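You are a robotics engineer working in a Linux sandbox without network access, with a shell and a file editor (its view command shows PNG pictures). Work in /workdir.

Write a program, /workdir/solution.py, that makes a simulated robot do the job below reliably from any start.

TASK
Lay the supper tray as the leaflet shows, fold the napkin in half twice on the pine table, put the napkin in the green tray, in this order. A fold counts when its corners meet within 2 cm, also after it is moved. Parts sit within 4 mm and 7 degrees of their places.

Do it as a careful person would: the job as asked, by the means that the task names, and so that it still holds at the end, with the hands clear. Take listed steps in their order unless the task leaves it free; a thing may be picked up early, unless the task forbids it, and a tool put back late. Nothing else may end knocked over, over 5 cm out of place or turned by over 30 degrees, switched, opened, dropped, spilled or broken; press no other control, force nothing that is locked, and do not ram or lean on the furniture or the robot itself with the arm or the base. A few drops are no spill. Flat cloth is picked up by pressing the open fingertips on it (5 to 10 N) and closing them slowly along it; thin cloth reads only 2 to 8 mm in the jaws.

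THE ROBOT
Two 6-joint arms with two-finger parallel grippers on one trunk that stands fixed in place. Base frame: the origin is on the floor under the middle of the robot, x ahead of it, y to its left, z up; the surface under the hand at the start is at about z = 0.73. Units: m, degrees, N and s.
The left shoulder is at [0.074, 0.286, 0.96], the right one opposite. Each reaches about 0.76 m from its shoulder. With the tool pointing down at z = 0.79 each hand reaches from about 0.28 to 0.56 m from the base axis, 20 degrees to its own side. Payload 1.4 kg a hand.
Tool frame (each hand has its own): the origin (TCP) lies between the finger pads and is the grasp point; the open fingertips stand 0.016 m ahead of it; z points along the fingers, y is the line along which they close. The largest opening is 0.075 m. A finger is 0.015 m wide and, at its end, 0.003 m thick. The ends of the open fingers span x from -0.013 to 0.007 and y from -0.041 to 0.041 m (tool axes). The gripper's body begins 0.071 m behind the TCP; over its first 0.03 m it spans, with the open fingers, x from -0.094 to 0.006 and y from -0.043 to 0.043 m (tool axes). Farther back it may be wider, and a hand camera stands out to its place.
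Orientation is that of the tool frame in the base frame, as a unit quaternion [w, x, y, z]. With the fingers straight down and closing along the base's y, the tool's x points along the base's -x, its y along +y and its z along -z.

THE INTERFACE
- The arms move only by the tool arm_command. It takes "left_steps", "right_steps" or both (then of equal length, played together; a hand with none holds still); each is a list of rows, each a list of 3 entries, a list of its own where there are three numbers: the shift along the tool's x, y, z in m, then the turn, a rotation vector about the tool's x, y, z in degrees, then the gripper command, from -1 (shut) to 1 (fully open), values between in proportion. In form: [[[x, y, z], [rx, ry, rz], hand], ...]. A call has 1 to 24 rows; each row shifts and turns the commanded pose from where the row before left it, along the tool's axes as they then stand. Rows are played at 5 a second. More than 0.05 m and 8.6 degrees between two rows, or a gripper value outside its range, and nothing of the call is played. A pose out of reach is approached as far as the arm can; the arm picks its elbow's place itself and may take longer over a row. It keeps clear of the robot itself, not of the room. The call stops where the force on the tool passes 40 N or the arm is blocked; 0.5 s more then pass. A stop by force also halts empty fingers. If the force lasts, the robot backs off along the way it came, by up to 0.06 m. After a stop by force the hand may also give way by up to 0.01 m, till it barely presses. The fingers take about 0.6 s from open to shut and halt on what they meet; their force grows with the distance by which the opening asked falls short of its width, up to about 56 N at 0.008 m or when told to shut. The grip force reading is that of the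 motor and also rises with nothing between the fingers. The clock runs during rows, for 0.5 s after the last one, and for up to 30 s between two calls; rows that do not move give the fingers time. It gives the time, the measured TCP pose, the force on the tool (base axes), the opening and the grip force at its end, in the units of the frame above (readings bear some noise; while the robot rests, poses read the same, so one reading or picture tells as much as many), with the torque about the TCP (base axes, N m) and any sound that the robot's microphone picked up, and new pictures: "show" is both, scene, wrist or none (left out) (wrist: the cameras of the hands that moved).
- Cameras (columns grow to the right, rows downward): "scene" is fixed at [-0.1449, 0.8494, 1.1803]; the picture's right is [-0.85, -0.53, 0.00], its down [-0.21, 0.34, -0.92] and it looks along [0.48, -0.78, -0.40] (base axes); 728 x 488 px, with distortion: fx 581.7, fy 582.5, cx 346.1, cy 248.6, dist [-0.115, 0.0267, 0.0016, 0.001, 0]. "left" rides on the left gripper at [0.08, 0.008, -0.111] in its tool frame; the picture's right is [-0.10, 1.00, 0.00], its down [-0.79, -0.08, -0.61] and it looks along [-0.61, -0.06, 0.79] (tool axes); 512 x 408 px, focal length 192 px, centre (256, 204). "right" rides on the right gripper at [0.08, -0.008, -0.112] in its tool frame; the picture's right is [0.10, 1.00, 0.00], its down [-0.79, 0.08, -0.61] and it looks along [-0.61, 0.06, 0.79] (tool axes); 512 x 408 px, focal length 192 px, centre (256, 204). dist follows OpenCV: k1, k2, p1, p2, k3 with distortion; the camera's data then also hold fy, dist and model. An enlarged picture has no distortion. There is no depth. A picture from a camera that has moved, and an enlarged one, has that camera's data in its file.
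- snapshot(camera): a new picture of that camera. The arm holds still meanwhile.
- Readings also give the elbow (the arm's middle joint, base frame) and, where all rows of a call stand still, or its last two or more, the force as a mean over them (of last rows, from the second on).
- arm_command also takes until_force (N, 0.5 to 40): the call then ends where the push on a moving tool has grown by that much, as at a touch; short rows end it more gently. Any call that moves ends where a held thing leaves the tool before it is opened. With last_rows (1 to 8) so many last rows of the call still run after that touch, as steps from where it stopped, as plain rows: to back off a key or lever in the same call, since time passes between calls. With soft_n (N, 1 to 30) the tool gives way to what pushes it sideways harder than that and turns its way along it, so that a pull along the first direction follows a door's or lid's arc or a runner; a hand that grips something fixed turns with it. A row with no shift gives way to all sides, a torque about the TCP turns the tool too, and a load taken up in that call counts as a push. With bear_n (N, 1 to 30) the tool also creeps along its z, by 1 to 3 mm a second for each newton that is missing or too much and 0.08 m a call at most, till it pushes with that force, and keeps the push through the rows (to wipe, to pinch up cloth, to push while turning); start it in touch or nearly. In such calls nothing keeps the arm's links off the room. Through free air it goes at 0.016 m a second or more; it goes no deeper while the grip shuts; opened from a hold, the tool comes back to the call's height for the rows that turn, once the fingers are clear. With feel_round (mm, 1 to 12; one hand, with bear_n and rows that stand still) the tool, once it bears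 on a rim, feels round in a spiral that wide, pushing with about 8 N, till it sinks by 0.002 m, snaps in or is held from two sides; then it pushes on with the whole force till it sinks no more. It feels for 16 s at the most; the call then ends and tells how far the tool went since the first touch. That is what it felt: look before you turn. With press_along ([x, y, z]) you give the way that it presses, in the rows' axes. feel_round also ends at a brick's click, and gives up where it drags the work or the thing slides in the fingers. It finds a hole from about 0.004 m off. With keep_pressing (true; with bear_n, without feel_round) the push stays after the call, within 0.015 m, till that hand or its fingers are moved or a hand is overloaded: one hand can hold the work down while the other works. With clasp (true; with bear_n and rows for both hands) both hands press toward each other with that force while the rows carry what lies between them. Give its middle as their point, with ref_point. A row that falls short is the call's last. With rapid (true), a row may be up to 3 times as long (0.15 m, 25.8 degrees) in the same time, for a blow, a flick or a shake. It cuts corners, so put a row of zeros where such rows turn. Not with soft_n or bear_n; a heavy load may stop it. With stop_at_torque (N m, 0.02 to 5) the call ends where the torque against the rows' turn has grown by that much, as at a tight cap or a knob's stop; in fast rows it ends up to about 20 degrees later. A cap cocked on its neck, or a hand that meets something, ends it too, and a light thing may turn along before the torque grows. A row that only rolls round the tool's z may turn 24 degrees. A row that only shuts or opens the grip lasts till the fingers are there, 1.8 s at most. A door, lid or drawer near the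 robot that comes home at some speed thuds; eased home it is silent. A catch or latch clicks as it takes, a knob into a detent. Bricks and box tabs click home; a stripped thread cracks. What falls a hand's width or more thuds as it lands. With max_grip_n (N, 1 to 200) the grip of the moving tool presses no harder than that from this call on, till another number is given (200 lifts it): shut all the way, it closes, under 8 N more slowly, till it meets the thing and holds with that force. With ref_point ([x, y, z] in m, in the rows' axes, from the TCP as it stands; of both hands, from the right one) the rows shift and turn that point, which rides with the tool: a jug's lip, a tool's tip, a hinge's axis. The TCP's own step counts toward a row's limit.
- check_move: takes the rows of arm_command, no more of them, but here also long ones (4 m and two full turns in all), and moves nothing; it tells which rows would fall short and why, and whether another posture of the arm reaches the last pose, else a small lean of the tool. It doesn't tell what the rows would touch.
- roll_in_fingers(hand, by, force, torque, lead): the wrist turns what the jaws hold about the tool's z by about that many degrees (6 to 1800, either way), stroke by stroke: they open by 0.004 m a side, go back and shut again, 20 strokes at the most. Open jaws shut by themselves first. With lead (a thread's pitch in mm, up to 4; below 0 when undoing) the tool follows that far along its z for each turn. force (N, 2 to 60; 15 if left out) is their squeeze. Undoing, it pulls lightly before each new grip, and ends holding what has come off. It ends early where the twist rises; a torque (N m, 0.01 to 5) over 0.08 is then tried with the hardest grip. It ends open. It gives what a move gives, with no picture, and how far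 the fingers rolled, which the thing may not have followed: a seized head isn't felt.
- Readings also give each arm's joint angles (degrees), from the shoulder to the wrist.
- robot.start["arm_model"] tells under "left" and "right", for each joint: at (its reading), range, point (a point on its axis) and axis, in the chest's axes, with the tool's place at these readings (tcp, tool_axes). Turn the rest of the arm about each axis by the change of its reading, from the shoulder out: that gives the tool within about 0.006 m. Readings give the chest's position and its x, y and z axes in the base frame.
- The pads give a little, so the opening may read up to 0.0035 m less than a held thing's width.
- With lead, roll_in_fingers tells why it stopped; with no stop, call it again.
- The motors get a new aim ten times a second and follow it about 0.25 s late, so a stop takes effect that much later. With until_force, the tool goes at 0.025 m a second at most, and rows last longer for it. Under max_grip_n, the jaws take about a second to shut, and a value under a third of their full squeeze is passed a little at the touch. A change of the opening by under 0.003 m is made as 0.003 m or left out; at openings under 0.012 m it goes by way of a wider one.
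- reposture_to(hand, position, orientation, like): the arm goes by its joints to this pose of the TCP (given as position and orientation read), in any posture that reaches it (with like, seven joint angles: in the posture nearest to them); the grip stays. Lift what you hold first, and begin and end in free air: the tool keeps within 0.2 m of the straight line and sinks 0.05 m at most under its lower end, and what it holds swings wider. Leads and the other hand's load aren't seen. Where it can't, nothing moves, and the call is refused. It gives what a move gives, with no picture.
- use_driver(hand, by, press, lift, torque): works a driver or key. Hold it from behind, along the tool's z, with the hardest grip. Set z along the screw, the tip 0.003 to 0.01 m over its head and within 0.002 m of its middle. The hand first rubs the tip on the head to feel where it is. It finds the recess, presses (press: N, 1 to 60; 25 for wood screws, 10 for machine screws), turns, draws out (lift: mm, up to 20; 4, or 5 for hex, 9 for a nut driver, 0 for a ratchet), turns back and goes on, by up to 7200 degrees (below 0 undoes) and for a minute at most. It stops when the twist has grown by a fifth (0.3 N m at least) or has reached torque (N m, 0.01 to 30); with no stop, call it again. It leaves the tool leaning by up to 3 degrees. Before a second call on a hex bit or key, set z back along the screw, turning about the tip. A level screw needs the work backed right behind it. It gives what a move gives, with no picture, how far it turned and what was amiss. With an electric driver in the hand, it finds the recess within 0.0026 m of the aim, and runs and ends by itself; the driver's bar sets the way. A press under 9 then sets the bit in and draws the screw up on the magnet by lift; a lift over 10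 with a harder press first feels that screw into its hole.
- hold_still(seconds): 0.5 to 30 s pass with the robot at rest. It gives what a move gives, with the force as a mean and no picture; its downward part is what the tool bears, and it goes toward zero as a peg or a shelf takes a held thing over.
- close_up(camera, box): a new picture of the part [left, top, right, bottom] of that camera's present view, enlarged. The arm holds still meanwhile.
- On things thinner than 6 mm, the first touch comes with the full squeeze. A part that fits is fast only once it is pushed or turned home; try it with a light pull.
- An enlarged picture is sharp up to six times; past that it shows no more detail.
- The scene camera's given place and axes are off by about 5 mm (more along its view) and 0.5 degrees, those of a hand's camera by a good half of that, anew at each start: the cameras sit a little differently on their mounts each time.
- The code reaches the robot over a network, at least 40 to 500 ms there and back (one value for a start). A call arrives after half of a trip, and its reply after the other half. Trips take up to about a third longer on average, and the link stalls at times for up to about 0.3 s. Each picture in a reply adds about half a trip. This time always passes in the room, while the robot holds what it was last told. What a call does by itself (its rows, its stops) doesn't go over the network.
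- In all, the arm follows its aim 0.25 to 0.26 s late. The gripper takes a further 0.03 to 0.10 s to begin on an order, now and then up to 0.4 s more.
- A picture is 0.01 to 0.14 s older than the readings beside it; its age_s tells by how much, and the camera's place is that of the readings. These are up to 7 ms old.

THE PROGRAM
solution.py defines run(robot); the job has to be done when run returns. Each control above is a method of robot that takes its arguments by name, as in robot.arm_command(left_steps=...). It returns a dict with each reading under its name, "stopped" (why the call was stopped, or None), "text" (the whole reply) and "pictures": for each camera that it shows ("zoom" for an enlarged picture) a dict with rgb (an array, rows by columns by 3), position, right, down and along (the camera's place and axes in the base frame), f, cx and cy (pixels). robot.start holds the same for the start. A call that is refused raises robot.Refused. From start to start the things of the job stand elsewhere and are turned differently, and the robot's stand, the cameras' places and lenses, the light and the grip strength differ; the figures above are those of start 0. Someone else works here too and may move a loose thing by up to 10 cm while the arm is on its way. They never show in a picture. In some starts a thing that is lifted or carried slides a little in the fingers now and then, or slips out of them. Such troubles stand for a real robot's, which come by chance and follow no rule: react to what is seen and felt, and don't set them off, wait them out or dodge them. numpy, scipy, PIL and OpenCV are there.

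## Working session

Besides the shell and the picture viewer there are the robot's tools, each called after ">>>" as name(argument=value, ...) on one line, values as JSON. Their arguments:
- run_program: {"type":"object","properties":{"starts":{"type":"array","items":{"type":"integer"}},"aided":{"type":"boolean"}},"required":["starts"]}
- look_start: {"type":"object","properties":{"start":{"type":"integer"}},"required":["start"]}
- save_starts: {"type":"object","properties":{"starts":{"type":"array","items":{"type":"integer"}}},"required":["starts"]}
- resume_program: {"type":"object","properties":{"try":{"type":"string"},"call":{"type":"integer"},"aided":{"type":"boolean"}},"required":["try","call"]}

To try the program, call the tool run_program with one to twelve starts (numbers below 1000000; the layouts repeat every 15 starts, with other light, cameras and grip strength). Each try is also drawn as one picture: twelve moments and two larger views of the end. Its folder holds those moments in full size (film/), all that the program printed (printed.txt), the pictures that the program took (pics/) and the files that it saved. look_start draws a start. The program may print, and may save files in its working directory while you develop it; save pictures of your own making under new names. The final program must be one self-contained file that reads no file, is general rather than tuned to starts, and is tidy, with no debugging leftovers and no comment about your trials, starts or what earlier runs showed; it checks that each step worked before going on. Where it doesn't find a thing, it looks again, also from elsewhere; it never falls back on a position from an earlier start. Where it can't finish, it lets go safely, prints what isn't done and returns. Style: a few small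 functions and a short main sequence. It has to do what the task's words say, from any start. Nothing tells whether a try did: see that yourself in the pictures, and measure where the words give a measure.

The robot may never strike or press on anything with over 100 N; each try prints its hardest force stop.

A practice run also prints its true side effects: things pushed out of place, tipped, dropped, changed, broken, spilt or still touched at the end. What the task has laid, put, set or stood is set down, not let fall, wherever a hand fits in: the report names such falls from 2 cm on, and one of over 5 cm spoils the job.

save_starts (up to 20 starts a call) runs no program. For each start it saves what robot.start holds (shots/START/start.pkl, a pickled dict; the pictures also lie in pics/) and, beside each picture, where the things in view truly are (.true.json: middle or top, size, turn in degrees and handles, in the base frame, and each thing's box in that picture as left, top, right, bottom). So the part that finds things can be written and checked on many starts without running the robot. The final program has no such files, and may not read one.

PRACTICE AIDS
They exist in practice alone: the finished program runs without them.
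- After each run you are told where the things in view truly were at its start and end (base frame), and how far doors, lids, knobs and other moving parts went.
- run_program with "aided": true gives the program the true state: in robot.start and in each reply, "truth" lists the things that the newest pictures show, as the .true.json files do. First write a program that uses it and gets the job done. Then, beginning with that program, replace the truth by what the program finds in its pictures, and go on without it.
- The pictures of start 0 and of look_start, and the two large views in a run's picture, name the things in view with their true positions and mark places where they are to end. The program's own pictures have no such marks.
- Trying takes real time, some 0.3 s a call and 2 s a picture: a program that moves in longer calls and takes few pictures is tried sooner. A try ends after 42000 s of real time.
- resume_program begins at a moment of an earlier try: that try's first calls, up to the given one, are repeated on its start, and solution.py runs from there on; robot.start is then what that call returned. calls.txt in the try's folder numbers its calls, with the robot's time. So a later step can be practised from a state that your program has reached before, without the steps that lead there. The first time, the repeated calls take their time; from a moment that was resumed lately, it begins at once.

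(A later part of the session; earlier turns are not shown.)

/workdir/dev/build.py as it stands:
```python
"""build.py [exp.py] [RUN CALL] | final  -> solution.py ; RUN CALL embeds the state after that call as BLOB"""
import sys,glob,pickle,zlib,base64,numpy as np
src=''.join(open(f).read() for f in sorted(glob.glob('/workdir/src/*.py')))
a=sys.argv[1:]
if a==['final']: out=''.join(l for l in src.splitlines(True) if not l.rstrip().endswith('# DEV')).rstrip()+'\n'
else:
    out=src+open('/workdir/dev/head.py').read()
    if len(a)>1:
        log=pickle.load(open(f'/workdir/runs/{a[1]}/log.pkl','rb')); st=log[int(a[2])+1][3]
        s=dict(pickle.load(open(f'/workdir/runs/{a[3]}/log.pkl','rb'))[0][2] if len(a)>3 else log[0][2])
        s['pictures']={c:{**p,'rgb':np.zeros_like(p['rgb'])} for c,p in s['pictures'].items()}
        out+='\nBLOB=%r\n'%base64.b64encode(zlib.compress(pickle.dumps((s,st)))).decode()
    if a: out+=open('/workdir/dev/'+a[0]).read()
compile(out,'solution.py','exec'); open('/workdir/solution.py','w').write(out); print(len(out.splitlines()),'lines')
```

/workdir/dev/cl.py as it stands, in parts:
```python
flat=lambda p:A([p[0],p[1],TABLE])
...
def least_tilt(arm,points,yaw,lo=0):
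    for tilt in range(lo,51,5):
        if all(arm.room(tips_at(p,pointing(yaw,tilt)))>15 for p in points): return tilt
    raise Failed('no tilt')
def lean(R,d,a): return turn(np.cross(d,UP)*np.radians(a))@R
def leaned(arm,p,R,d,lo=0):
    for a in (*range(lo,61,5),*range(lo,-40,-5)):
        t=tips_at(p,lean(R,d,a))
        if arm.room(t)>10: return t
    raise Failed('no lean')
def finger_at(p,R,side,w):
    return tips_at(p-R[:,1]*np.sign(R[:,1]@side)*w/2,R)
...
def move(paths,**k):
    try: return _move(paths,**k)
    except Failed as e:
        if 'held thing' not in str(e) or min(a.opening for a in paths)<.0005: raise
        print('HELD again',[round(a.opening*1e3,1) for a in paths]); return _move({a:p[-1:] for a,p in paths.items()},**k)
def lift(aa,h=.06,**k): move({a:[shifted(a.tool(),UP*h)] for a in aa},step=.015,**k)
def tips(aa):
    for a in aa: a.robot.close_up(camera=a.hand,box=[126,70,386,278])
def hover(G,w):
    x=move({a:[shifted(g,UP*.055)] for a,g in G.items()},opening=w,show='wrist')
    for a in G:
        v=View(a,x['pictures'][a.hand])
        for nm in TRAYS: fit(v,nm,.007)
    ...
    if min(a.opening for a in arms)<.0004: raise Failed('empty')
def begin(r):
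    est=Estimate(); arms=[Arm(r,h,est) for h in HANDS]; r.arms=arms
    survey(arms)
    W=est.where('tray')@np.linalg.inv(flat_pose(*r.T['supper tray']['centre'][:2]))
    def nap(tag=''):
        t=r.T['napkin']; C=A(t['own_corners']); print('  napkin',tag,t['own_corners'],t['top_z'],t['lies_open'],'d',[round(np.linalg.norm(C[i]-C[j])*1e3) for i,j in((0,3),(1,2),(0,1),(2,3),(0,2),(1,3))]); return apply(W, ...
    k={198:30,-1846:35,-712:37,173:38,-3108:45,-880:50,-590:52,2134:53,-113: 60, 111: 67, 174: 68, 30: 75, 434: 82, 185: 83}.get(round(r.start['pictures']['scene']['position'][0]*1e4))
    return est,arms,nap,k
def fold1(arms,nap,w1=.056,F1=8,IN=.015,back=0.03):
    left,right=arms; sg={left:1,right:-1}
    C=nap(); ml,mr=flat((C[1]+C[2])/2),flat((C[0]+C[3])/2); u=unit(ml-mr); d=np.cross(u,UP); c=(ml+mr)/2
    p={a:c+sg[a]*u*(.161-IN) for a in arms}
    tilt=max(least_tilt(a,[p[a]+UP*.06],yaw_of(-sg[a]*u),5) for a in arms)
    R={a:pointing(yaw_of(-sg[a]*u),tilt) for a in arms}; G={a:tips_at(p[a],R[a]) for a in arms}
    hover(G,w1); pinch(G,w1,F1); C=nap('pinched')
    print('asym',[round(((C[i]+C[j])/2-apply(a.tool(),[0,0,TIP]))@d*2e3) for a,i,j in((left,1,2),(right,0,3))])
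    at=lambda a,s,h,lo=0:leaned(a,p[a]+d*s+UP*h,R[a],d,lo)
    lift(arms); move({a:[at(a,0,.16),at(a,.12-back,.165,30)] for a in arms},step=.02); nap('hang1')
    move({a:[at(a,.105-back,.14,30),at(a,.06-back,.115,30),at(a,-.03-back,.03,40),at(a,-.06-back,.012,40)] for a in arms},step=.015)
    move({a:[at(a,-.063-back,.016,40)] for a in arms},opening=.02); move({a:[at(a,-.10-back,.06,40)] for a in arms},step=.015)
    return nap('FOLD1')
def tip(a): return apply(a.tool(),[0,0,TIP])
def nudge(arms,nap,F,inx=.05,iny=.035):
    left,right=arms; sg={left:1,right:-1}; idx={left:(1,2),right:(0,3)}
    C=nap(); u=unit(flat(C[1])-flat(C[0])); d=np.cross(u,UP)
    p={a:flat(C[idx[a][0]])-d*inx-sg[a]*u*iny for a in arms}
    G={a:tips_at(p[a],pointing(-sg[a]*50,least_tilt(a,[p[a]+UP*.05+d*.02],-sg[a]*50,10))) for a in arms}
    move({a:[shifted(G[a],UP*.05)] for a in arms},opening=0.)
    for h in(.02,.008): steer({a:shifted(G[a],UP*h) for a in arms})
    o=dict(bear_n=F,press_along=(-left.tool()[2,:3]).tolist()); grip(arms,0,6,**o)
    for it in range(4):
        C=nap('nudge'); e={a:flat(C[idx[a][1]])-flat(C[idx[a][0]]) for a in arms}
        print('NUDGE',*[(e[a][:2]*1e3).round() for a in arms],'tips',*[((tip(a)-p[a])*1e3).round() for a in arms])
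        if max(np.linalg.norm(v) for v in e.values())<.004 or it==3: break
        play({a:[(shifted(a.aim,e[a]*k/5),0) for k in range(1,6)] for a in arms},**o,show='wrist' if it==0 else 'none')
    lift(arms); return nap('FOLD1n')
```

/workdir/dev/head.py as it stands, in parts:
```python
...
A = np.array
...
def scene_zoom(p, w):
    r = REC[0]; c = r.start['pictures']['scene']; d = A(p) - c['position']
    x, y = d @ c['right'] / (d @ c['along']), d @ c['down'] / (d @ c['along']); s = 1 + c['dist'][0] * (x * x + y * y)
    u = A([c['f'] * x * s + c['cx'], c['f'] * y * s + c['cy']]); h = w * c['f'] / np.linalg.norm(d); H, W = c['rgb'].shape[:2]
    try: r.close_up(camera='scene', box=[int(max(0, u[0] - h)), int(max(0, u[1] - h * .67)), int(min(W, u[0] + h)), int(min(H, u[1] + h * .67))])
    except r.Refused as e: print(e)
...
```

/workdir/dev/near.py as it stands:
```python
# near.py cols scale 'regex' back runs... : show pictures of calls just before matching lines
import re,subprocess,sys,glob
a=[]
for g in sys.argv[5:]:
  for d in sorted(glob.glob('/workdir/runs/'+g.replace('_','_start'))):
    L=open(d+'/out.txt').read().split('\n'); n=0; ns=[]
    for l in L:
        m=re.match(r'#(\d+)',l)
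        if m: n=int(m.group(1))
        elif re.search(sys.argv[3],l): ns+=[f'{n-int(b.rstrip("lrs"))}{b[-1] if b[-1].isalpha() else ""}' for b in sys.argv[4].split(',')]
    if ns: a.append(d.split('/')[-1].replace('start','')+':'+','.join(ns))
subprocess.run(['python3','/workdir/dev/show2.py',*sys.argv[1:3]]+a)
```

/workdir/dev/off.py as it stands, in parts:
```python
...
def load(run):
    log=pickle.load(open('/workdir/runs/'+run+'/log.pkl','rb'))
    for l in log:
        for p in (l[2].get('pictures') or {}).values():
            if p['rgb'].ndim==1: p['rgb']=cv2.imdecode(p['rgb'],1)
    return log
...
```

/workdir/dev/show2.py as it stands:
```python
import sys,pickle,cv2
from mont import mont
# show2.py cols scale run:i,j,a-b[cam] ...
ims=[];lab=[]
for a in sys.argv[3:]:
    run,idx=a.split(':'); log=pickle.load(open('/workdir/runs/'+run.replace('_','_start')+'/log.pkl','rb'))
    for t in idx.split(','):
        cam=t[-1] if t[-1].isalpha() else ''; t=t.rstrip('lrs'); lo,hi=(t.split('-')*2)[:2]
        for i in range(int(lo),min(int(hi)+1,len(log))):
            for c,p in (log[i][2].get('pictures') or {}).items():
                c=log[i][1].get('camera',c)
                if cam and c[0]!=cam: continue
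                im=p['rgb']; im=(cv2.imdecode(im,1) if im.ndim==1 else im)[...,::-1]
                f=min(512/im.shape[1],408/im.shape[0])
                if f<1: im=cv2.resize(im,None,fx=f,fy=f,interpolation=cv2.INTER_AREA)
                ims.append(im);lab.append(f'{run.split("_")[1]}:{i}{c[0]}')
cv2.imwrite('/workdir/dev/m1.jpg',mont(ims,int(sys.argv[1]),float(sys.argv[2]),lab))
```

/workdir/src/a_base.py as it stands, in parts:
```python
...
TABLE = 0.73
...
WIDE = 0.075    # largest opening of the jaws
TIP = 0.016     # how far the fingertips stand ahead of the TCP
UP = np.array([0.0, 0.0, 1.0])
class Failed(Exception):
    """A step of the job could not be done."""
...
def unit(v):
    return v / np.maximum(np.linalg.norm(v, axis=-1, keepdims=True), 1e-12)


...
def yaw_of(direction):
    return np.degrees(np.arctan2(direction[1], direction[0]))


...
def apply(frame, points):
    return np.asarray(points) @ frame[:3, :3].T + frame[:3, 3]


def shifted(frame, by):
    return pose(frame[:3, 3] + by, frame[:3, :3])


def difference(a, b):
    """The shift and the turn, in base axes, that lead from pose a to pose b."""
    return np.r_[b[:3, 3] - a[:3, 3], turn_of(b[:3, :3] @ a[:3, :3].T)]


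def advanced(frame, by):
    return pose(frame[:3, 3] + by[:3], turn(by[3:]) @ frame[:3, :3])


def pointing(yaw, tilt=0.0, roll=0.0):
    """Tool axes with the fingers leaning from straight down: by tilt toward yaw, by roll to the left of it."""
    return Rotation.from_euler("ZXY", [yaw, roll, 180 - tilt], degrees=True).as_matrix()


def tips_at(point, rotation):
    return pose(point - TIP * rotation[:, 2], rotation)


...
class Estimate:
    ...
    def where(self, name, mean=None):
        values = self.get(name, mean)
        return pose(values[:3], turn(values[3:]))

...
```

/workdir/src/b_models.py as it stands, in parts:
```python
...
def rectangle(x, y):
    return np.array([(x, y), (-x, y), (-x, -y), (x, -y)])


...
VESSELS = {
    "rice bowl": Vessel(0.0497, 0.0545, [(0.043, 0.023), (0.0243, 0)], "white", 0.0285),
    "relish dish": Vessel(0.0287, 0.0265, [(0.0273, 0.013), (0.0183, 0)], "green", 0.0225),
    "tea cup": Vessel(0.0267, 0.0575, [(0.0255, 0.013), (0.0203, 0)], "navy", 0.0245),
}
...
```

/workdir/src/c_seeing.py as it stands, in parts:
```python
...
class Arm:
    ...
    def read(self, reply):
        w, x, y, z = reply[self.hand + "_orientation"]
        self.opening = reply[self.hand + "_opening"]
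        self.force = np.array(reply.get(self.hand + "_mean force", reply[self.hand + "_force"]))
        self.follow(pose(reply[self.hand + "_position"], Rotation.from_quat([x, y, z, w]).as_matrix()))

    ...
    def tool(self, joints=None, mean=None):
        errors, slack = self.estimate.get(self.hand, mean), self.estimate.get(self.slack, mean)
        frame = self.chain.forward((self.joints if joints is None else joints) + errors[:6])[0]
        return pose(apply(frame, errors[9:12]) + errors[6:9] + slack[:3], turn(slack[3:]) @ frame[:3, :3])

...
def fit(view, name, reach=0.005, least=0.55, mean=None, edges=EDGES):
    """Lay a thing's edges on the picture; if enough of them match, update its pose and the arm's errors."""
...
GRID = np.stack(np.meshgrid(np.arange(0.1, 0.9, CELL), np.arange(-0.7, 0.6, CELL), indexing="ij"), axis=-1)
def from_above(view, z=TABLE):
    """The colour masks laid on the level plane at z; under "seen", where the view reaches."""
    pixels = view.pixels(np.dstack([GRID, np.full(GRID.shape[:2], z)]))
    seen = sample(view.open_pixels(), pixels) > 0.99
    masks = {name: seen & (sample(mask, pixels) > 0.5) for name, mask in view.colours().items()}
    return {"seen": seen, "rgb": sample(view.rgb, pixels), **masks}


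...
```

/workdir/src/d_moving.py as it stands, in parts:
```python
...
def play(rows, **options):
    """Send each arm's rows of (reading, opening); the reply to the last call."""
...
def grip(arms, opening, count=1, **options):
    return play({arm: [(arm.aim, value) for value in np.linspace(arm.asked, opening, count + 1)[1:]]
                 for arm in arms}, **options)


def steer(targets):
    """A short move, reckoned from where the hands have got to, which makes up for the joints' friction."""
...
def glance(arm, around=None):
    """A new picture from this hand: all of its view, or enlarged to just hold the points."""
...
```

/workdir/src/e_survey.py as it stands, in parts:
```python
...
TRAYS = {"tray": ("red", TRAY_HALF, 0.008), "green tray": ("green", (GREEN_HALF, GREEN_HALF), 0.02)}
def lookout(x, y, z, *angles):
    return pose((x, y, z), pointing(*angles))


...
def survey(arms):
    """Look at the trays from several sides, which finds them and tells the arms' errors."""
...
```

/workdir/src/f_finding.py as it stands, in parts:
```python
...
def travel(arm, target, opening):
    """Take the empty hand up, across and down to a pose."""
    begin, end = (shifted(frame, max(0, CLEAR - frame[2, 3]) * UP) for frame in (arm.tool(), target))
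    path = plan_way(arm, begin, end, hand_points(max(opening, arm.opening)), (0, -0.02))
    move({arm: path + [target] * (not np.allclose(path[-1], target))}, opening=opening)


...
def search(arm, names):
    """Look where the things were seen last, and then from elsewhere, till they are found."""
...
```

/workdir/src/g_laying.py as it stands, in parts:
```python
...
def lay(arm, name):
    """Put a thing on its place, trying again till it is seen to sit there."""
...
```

View /workdir/dev/m1.jpg

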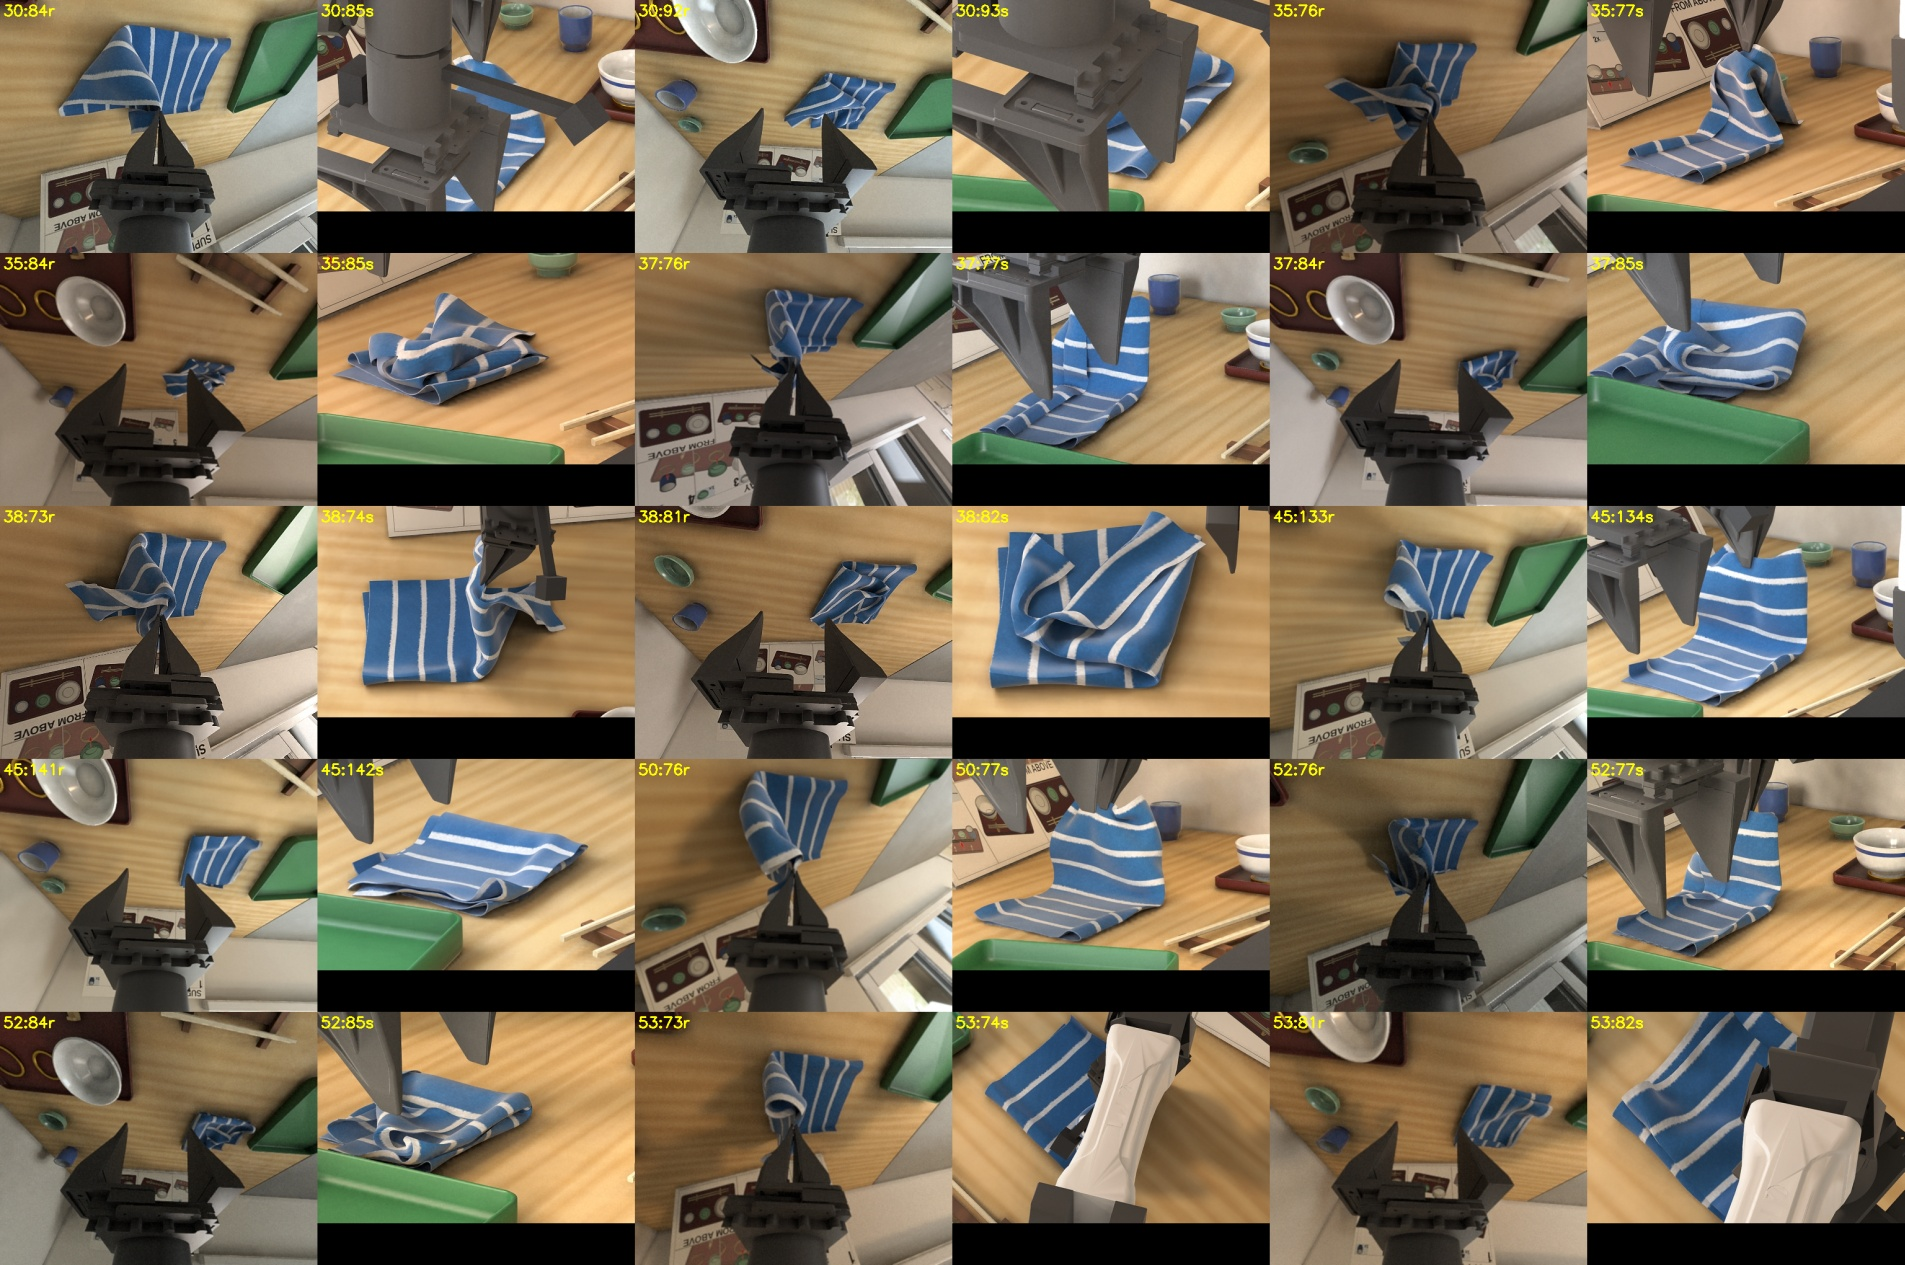

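```bash
cd /workdir/dev; sed -n '/^def flip/,/^def main/p' e9.py; sed -n '/^def plan_way/,/^def overlook/p' ../src/f_finding.py
```

```text
def flip(E,s,thick,lo,nap):
    """E: arm -> (goal point for the edge, direction, rotation)"""
    arms=list(E); r=.161-s
    at=lambda a,b,h,lo=0:leaned(a,E[a][0]-E[a][1]*b+UP*h,E[a][2],E[a][1],lo)
    Rf={a:at(a,-.035,.03,lo)[:3,:3] for a in arms}; print('lean',[round(np.degrees(np.arcsin(Rf[a][:,2]@E[a][1]))) for a in arms])
    pt=lambda a,b,h,w=0:finger_at(E[a][0]-E[a][1]*b+UP*h,Rf[a],-E[a][1],w)
    move({a:[pt(a,s+.06,r*.8),pt(a,s+.02,.05),pt(a,s+.004,thick+.012)] for a in arms},step=.015); tips(arms); nap('down')
    w=.02
    up={a:max(0,-w*(Rf[a][:,2]@E[a][1])) for a in arms}
    move({a:[pt(a,s+.012,thick+.005+up[a],w)] for a in arms},opening=w,step=.006); nap('open')
    move({a:[pt(a,-.008,thick+.005+up[a],w)] for a in arms},step=.008); tips(arms); nap('swept')
    for a in arms: print('tipz',apply(a.tool(),[[0,w/2,TIP],[0,-w/2,TIP]])[:,2]-TABLE)
    move({a:[at(a,0,.06)] for a in arms},step=.015)
def main(r):
def plan_way(arm, begin, end, points, heights, load=None):
    """The lowest, and then the straightest, way on which these points of the tool pass the other things."""
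    def gap(frame):
        return clearance(arm.estimate, apply(frame, points), load)

    way = (end - begin)[:3, 3]
    halfway = arm.tool((arm.joints_for(begin)[0] + arm.joints_for(end)[0]) / 2)[:3, :3]
    asides = sorted(np.linspace(-0.12, 0.12, 13), key=abs)
    for height, aside, share in itertools.product(heights, asides, (0.5, 0.25, 0.75)):
        bend = pose(begin[:3, 3] + share * way + aside * unit(np.cross(UP, way)), halfway)
        if load:
            bend[:3, :3] = advanced(begin, share * difference(begin, end))[:3, :3]
        path = [shifted(frame, height * UP) for frame in (begin, bend, end)]
        needed = min(0.012, gap(path[0]) - 0.002, gap(path[2]) - 0.002)
        if all(gap(advanced(a, part * difference(a, b))) > needed for a, b in zip(path, path[1:])
               for part in np.linspace(0, 1, 9)) and allowed(arm, path, arm.opening):
            TRACE("way", height, share, round(aside, 2), round(needed, 3))  # DEV
            return path
    raise Failed("there is no free way for the hand")


def travel(arm, target, opening):
    """Take the empty hand up, across and down to a pose."""
    begin, end = (shifted(frame, max(0, CLEAR - frame[2, 3]) * UP) for frame in (arm.tool(), target))
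    path = plan_way(arm, begin, end, hand_points(max(opening, arm.opening)), (0, -0.02))
    move({arm: path + [target] * (not np.allclose(path[-1], target))}, opening=opening)


def overlook(arm, point, distance=0.32):
```

```bash
cd /workdir; sed -n '75,$p' src/c_seeing.py; python3 -c "
import json
print([t for t in json.load(open('shots/60/pics/000_scene.true.json'))['things'] if t['name']=='napkin'])"
```

```text
    """A picture from a hand's camera. It is to be used before that hand moves on."""

    def __init__(self, arm, picture):
        arm.follow(camera_reading(picture) @ np.linalg.inv(arm.mount))
        self.arm, self.f, self.centre = arm, picture["f"], np.array([picture["cx"], picture["cy"]]) - 0.5
        self.rgb = cv2.GaussianBlur(picture["rgb"].astype(np.float32), (0, 0), 0.7)

    def camera(self, mean=None):
        return self.arm.tool(mean=mean) @ self.arm.camera_in_tool(mean)

    def pixels(self, points, camera=None):
        local = apply(np.linalg.inv(self.camera() if camera is None else camera), points)
        return self.f * local[..., :2] / np.maximum(local[..., 2:], 1e-3) + self.centre

    def on_plane(self, pixels, z):
        camera = self.camera()
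        rays = np.c_[(pixels - self.centre) / self.f, np.ones(len(pixels))] @ camera[:3, :3].T
        return camera[:3, 3] + rays * (z - camera[2, 3]) / np.minimum(rays[:, 2:], -1e-3)

    def open_pixels(self):
        """1 where the hand's own gripper doesn't hide the room."""
        mask = np.ones(self.rgb.shape[:2], np.float32)
        for piece in gripper_pieces(self.arm.opening):
            outline = cv2.convexHull(np.int32(self.pixels(piece, self.arm.camera_in_tool()).round()))
            cv2.fillConvexPoly(mask, outline, 0)
            cv2.polylines(mask, [outline], True, 0, int(self.f / 50))
        return mask

    def colours(self):
        """Masks of the colours that tell the things apart."""
        r, g, b = np.moveaxis(np.log(self.rgb + 6), -1, 0)
        warm, tint = g - b, r - 1.45 * g + 0.45 * b
        lit = self.rgb.max(axis=2) > 35
        woody = lit & (np.abs(tint) < 0.13) & (warm > 0.25)
        wood = np.median(warm[woody]) if woody.mean() > 0.05 else 0.42
        blue = lit & (warm < wood - 0.55) & (tint < -0.25)
        return {
            "red": lit & (tint > 0.25),
            "brown": (tint > 0.14) & (warm > 0.1),
            "green": lit & (tint < -0.16) & (warm > -0.04),
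            "blue": blue,
            "navy": (warm < wood - 0.48) & ~ndimage.binary_dilation(blue, iterations=4),
            "wood": woody & (warm > wood - 0.14),
            "white": (np.abs(tint) < 0.1) & (warm > -0.1) & (warm < wood - 0.2) & (self.rgb[..., 1] > 70),
        }


def sample(image, pixels):
    pixels = np.float32(np.clip(pixels, -9999, 9999))
    return cv2.remap(np.float32(image), pixels[..., 0], pixels[..., 1], cv2.INTER_LINEAR)


def find_edge(view, edge, frame, camera, reach, clear):
    """Search across an edge for its step in colour: its points in view, their pixels, normals, success."""
    eye = apply(np.linalg.inv(frame), camera[:3, 3])
    outermost = np.arctan2(np.sum((edge.rows - eye) * edge.outward, axis=2), eye[2] - edge.rows[..., 2]).argmax(axis=0)
    rows = np.arange(len(outermost))
    points = edge.rows[outermost, rows]
    pixels = view.pixels(apply(frame, points), camera)
    along = unit(view.pixels(apply(frame, points + 1e-4 * np.cross(UP, edge.outward)), camera) - pixels)
    normals = along[:, ::-1] * [-1, 1]
    scale = view.f / np.linalg.norm(points - eye, axis=1)
    offsets = np.outer(np.maximum(reach * scale, 2.5), np.linspace(-1.25, 1.25, 51))
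    lines = pixels[:, None] + offsets[..., None] * normals[:, None]
    profile = np.mean([sample(view.rgb, lines + aside * along[:, None]) for aside in (-1.5, 0, 1.5)], axis=0)
    spacing = np.median(offsets[:, 1] - offsets[:, 0])
    blur = max(1.0, 0.8 / spacing)
    drop = -ndimage.gaussian_filter1d(CONTRAST[edge.colour](*np.moveaxis(profile, -1, 0)), blur, order=1)
    drop *= 2.5 * blur / (profile.mean(axis=(1, 2))[:, None] + 20)
    best = 4 + np.argmax((drop * np.exp(-np.linspace(-1, 1, 51) ** 2))[:, 4:-4], axis=1)
    found = (drop[rows, best] > 0.04) & (best > 4) & (best < 46)
    free = sample(clear, lines) > 0.99
    seen = free[:, 20:31].all(axis=1) & ~(edge.top_only & (outermost > 0))
    found &= free[rows, best - 4] & free[rows, best + 4]
    return [a[seen] for a in (points, lines[rows, best], normals / np.hypot(1, 0.0008 * scale)[:, None], found)]


def fit(view, name, reach=0.005, least=0.55, mean=None, edges=EDGES):
    """Lay a thing's edges on the picture; if enough of them match, update its pose and the arm's errors."""
    estimate, clear = view.arm.estimate, view.open_pixels()
    for other in VESSELS.keys() & estimate.slots.keys() - {name}:
        outline = view.pixels(apply(estimate.where(other), BODIES[other]))
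        if np.abs(outline).max() < 1e4:
            cv2.fillConvexPoly(clear, cv2.convexHull(np.int32(outline)), 0)
    mean = estimate.mean if mean is None else mean

    def residuals(values):
        expected = view.pixels(apply(estimate.where(name, values), points[found]), view.camera(values))
        return np.sum((expected - pixels[found]) * normals[found], axis=1)

    for width in [*np.geomspace(reach, 0.0015, 2 + int(reach / 0.004)), 0.0015]:
        parts = [find_edge(view, edge, estimate.where(name, mean), view.camera(mean), width, clear)
                 for edge in edges[name]]
        points, pixels, normals, found = map(np.concatenate, zip(*parts))
        if found.sum() < 12:
            return False
        mean, cov = estimate.solve(residuals, [view.arm.hand, view.arm.slack, name], mean, max(0.8, width / 0.003))
    matched = np.sum(np.abs(residuals(mean)) < 1.0)
    TRACE("fit", view, name, mean, points, pixels, found, matched, residuals(mean))  # DEV
    if matched < max(12, least * len(found)):
        return False
    estimate.mean, estimate.cov = mean, cov
    return True


def fit_fingers(view):
    """Correct the camera's place on the hand by where the ends of the open fingers show."""
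    arm = view.arm
    ends = [(FINGER_END + [0, arm.opening / 2, 0]) * [1, side, 1] for side in (1, -1)]
    slopes = np.gradient(cv2.GaussianBlur(np.log(view.rgb + 10), (0, 0), view.f / 400), axis=(1, 0))
    shifts = np.array(list(itertools.product(np.linspace(-0.07, 0.07, 85) * view.f, repeat=2)))
    seen = []
    for end in ends:
        corners = view.pixels(end, arm.camera_in_tool())
        outline = np.concatenate([np.linspace(a, b, count, endpoint=False)
                                  for a, b, count in zip(corners, corners[1:], (24, 4, 12, 12))])
        along, lines = unit(np.diff(outline, axis=0)), outline[:-1] + shifts[:, None]
        step = sample(slopes[0], lines) * along[:, 1:] - sample(slopes[1], lines) * along[:, :1]
        seen.append(corners[2] + shifts[np.sqrt(np.linalg.norm(step, axis=2)).sum(axis=1).argmax()])

    def residuals(mean):
        expected = view.pixels([end[2] for end in ends], arm.camera_in_tool(mean))
        return np.ravel(expected - seen) / (0.003 * view.f)

    arm.estimate.update(residuals, [arm.hand], 6)
    TRACE("fingers", np.round(residuals(arm.estimate.mean), 1))  # DEV


# The table seen from above, as a grid of cells.
CELL = 0.002
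GRID = np.stack(np.meshgrid(np.arange(0.1, 0.9, CELL), np.arange(-0.7, 0.6, CELL), indexing="ij"), axis=-1)


def from_above(view, z=TABLE):
    """The colour masks laid on the level plane at z; under "seen", where the view reaches."""
    pixels = view.pixels(np.dstack([GRID, np.full(GRID.shape[:2], z)]))
    seen = sample(view.open_pixels(), pixels) > 0.99
    masks = {name: seen & (sample(mask, pixels) > 0.5) for name, mask in view.colours().items()}
    return {"seen": seen, "rgb": sample(view.rgb, pixels), **masks}


def stencil(outlines, yaw, margin):
    """Grid masks of some convex outlines turned by yaw, and of a band round them."""
    size = int((np.linalg.norm(np.concatenate(outlines), axis=1).max() + margin) / CELL) + 2
    inside = np.zeros((2 * size + 1, 2 * size + 1), np.uint8)
    for outline in outlines:
        cells = outline[:, :2] @ flat_pose(0, 0, 0, yaw)[:2, :2].T / CELL + size
        cv2.fillConvexPoly(inside, np.int32(cells[:, ::-1].round()), 1)
    distance = cv2.distanceTransform(1 - inside, cv2.DIST_L2, 3) * CELL
    return np.float32(inside), np.float32((distance > 0.4 * margin) & (distance < margin))


def best_match(mask, around, seen, outlines, yaws=(0,), margin=0.02):
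    """Where the outlines are filled by one mask and surrounded by the other: (score, x, y, yaw)."""
    def share(image, kernel):
        total, visible = (cv2.filter2D(np.float32(a), -1, kernel, borderType=cv2.BORDER_CONSTANT)
                          for a in (image & seen, seen))
        return total / np.maximum(visible, 0.6 * kernel.sum())

    matches = []
    for yaw in yaws:
        inside, band = stencil(outlines, yaw, margin)
        score = share(mask, inside) * share(around, band)
        score = cv2.GaussianBlur(score, (0, 0), 2)
        cell = np.unravel_index(score.argmax(), score.shape)
        matches.append((score[cell], *GRID[cell], yaw))
    return max(matches)


[{'name': 'napkin', 'centre': [0.53, 0.02, 0.73], 'corners': [[0.37, -0.138, 0.731], [0.693, -0.151, 0.731], [0.698, 0.172, 0.731], [0.376, 0.184, 0.731]], 'top_z': 0.733, 'own_corners': [[0.693, -0.151, 0.731], [0.698, 0.172, 0.731], [0.376, 0.184, 0.731], [0.37, -0.138, 0.731]], 'lies_open': 1.0, 'box': [146, 213, 366, 303]}]
```

```bash
cd /workdir && python3 - <<'E'
t=open('dev/cl.py').read()
t=t[:t.index('def fold1(')]
t=t.replace("    survey(arms)\n","""    survey(arms); left,right=arms
    if bowl:
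        move({left:[lookout(.33,.4,.93,0,0)]}); search(right,list(VESSELS)); lay(right,'rice bowl')
        travel(right,lookout(.36,-.2,.88,80,10),WIDE); move({left:[lookout(.36,.22,.88,-80,10)]})
""").replace('def begin(r):','def begin(r,bowl=1):')
t+='''
def tip(a): return apply(a.tool(),[0,0,TIP])
def ease(arms,h=.002):
    z={a:tip(a)[2]+h for a in arms}; st=.012
    for _ in range(12):
        low=[a for a in arms if tip(a)[2]<z[a]]
        if not low: break
        play({a:[(shifted(a.aim,UP*st),a.asked)] for a in low}); st=.005
    print('eased',_,[round((tip(a)[2]-TABLE)*1e3,1) for a in arms])
def pinch2(G,w,F,rest,nap):
    arms=list(G)
    for h in(.025,.011): steer({a:shifted(g,UP*h) for a,g in G.items()})
    o=dict(bear_n=F,press_along=(-arms[0].tool()[2,:3]).tolist())
    grip(arms,w,7,**o,max_grip_n=200); grip(arms,rest,7,**o); nap('gather')
    ease(arms); nap('eased'); grip(arms,0,4,show='wrist')
    print('HELD',[round(a.opening*1e3,1) for a in arms])
    if min(a.opening for a in arms)<.0004: raise Failed('empty')
def green_edge(est): return apply(est.where('green tray'),np.c_[rectangle(.102,.102),np.zeros(4)])[:,1].min()
def fold1(arms,nap,w1=.056,F1=8,rest=.02,IN=.015):
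    left,right=arms; sg={left:1,right:-1}; est=left.estimate
    C=nap(); ml,mr=flat((C[1]+C[2])/2),flat((C[0]+C[3])/2); u=unit(ml-mr); d=np.cross(u,UP); c=(ml+mr)/2
    p={a:c+sg[a]*u*(.161-IN) for a in arms}
    tilt=max(least_tilt(a,[p[a]+UP*.06],yaw_of(-sg[a]*u),5) for a in arms)
    R={a:pointing(yaw_of(-sg[a]*u),tilt) for a in arms}; G={a:tips_at(p[a],R[a]) for a in arms}
    hover(G,w1); pinch2(G,w1,F1,rest,nap); C=nap('pinched')
    print('asym',[round(((C[i]+C[j])/2-tip(a))@d*2e3) for a,i,j in((left,1,2),(right,0,3))])
    move({a:[shifted(a.tool(),UP*.04),leaned(a,p[a]+UP*.175,R[a],d)] for a in arms},step=.02)
    xf=est.where('tray')[0,3]+.10; yc=green_edge(est)-.035-.161
    R={a:pointing(-sg[a]*90,tilt) for a in arms}
    at=lambda a,s,h,lo=0:leaned(a,A([xf+s,yc+sg[a]*(.161-IN),TABLE+h]),R[a],X,lo)
    far=min(.25,.70-xf); print('xf',xf,yc,far)
    move({a:[at(a,far,.165,40)] for a in arms},step=.02); nap('hang1')
    move({a:[at(a,far-.01,.15,40),at(a,.10,.10,40),at(a,.03,.03,40),at(a,0,.012,40)] for a in arms},step=.02)
    move({a:[at(a,-.003,.016,40)] for a in arms},opening=.02); move({a:[at(a,-.04,.06,40)] for a in arms},step=.015)
    return nap('FOLD1')
def scoop2(a,e,nn,R,s,m,F,cap,thick=.0022,n=8):
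    w=s+m
    def P(k): return finger_at(e+nn*(m-w*k),lean(R,-nn,min(cap,np.degrees(thick/(w*(1-k)+.003)))),nn,w*(1-k))
    hover({a:P(0)},w)
    for h in(.025,.01): steer({a:shifted(P(0),UP*h)})
    o=dict(bear_n=F,press_along=(-a.tool()[2,:3]).tolist())
    grip([a],w,7,**o,max_grip_n=200); tips([a])
    for _ in range(3):
        k0=max(0,1-a.opening/w)
        x=play({a:[(advanced(a.aim,difference(P(k0),P(k))),w*(1-k)) for k in np.linspace(k0,1,2+int(n*(1-k0)))[1:]]},**o)
        if not x['stopped']: break
    dd=difference(P(1),a.tool()); print('drift',(dd[:3]*1e3).round(1),np.degrees(dd[3:]).round(1))
    tips([a]); print('HELD',round(a.opening*1e3,1))
'''
open('dev/cl.py','w').write(t)
E
cat > dev/e12b.py <<'E'
def main(r):
    est,arms,nap,k=begin(r); left,right=arms
    w1,F1,rest,s,F2,thick,gx,LE,LC={30:(.056,10,.02,.045,5,.0022,.07,20,45),37:(.06,14,.024,.045,10,.0022,.07,20,45),38:(.056,10,.02,.045,16,.0022,.06,0,35),45:(.06,14,.024,.048,10,.0035,.06,35,35),
      52:(.056,8,.018,.048,5,.0035,.07,35,55),53:(.06,10,.026,.042,10,.0035,.07,10,55),60:(.062,18,.024,.045,16,.0035,.065,10,45),50:(.06,10,.02,.045,10,.003,.065,30,45)}[k]
    print('LAY',w1,F1,rest,s,F2,thick,gx,LE,LC)
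    C=fold1(arms,nap,w1,F1,rest)
    el,er=flat((C[1]+C[2])/2),flat((C[0]+C[3])/2); u=unit(el-er); d=np.cross(u,UP); e=el-d*gx
    move({left:[lookout(e[0]-.1,e[1]-.05,.88,0,10)],right:[lookout(.30,-.33,.93,30,0)]},opening=WIDE,show='wrist')
    tilt=least_tilt(left,[e+UP*.06-u*.045],yaw_of(d),10); R=pointing(yaw_of(d),tilt); print('tilt',tilt)
    for it in range(3):
        scoop2(left,e,u,R,s,.014,F2,10,thick+it*.001); lift([left],.06); move({left:[tips_at(e-u*s+UP*.05,R)]}); tips([left]); C=nap('scooped')
        if min(C[1,2],C[2,2])>.745 and left.opening>.0005: break
        print('HELD not both'); move({left:[tips_at(e-u*s+UP*.012,R)]}); grip([left],.03,2); lift([left],.05); C=nap('again'); e=flat(C[1])-d*gx
    else: raise Failed('no scoop')
    L=.161-s; f=A([min(e[0],.52),green_edge(est)-.085,TABLE])
    move({left:[leaned(left,f+Y*(L-.035)+UP*.085,R,-Y)]},step=.012); C=nap('towed')
    er=flat((C[0]+C[3])/2); u=unit(flat(tip(left))+d*gx-er); d=np.cross(u,UP); R=pointing(yaw_of(d),tilt); g=er-d*gx; f=g+u*.159
    at=lambda a,lo=0:leaned(left,f+u*L*np.cos(np.radians(a))+UP*(L*np.sin(np.radians(a))+.003),R,-u,lo)
    move({left:[at(a) for a in(55,72,90)]},step=.012,show='wrist'); scene_zoom(f+UP*.05,.17); C=nap('half')
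    g=flat((C[0]+C[3])/2)-d*gx
    Rf=leaned(left,g-u*.02+UP*.03,R,-u,LE)[:3,:3]; print('lean',round(np.degrees(np.arcsin(-Rf[:,2]@u))))
    pt=lambda b,h,w=0:finger_at(g+u*b+UP*h,Rf,u,w)
    move({left:[pt(s+.06,L*.85),pt(s+.02,.055),pt(s+.004,.018)]},step=.012,show='wrist'); scene_zoom(g+u*.06,.14); nap('down')
    w=.02; move({left:[pt(s+.008,.011,w)]},opening=w,step=.006); nap('open')
    move({left:[pt(-.01,.011,w)]},step=.008); print('tipz',apply(left.tool(),[[0,w/2,TIP],[0,-w/2,TIP]])[:,2]-TABLE)
    move({left:[pt(0,.05),leaned(left,f+UP*.10-d*.01,R,d)]},step=.02,opening=WIDE); v=glance(left); scene_zoom(g+u*.08,.14); C=nap('FOLD2')
    for nm in TRAYS: fit(v,nm,.007)
    P=GRID[from_above(v,TABLE+.008)['blue']]-(g+d*(gx-.08))[:2]; b=P@u[:2]; b=b[(abs(P@d[:2])<.012)&(b<.22)&(b>0)].max(); print('edge',b)
    e=g+d*(gx-.08)+u*b; Rc=lean(R,-u,LC); w=.035
    pt=lambda b,h,w=0:finger_at(e+u*b+UP*h,Rc,u,w)
    move({left:[pt(.012,.05,w)]},opening=w); steer({left:pt(.012,.02,w)}); steer({left:pt(.012,.008,w)})
    o=dict(bear_n=2,press_along=(-left.tool()[2,:3]).tolist()); grip([left],w,5,**o)
    play({left:[(shifted(left.aim,-u*.026*k/5),w) for k in range(1,6)]},**o); tips([left]); nap('under')
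    play({left:[(advanced(left.aim,difference(pt(0,0,w),pt(0,0,q))),q) for q in np.linspace(w,0,7)[1:]]},**o); tips([left]); print('HELD',round(left.opening*1e3,1)); nap('held')
    if left.opening<.0004: raise Failed('empty')
    lift([left],.05)
    green=est.where('green tray'); g=green[:3,1]; R2=pointing(yaw_of(g)-90,tilt)
    to=lambda s,h,lo=LC:leaned(left,green[:3,3]+g*s+UP*h,R2,-g,lo)
    move({left:[to(-.14,.075),to(-.07,.065),to(0,.055),to(.068,.04,30)]},step=.012); scene_zoom(green[:3,3]+UP*.02,.16); nap('mid')
    move({left:[to(.074,.025,25)]},step=.012)
    grip([left],.016,2); move({left:[to(.1,.07,25)]},step=.015)
    move({left:[leaned(left,green[:3,3]+[-.03,0,.17],pointing(0),X)]},opening=WIDE,show='wrist'); scene_zoom(green[:3,3],.14); nap('TRAY')
E
cat dev/cl.py dev/e12b.py > dev/e12.py; python3 dev/build.py e12.py
```

```text
1180 lines
```

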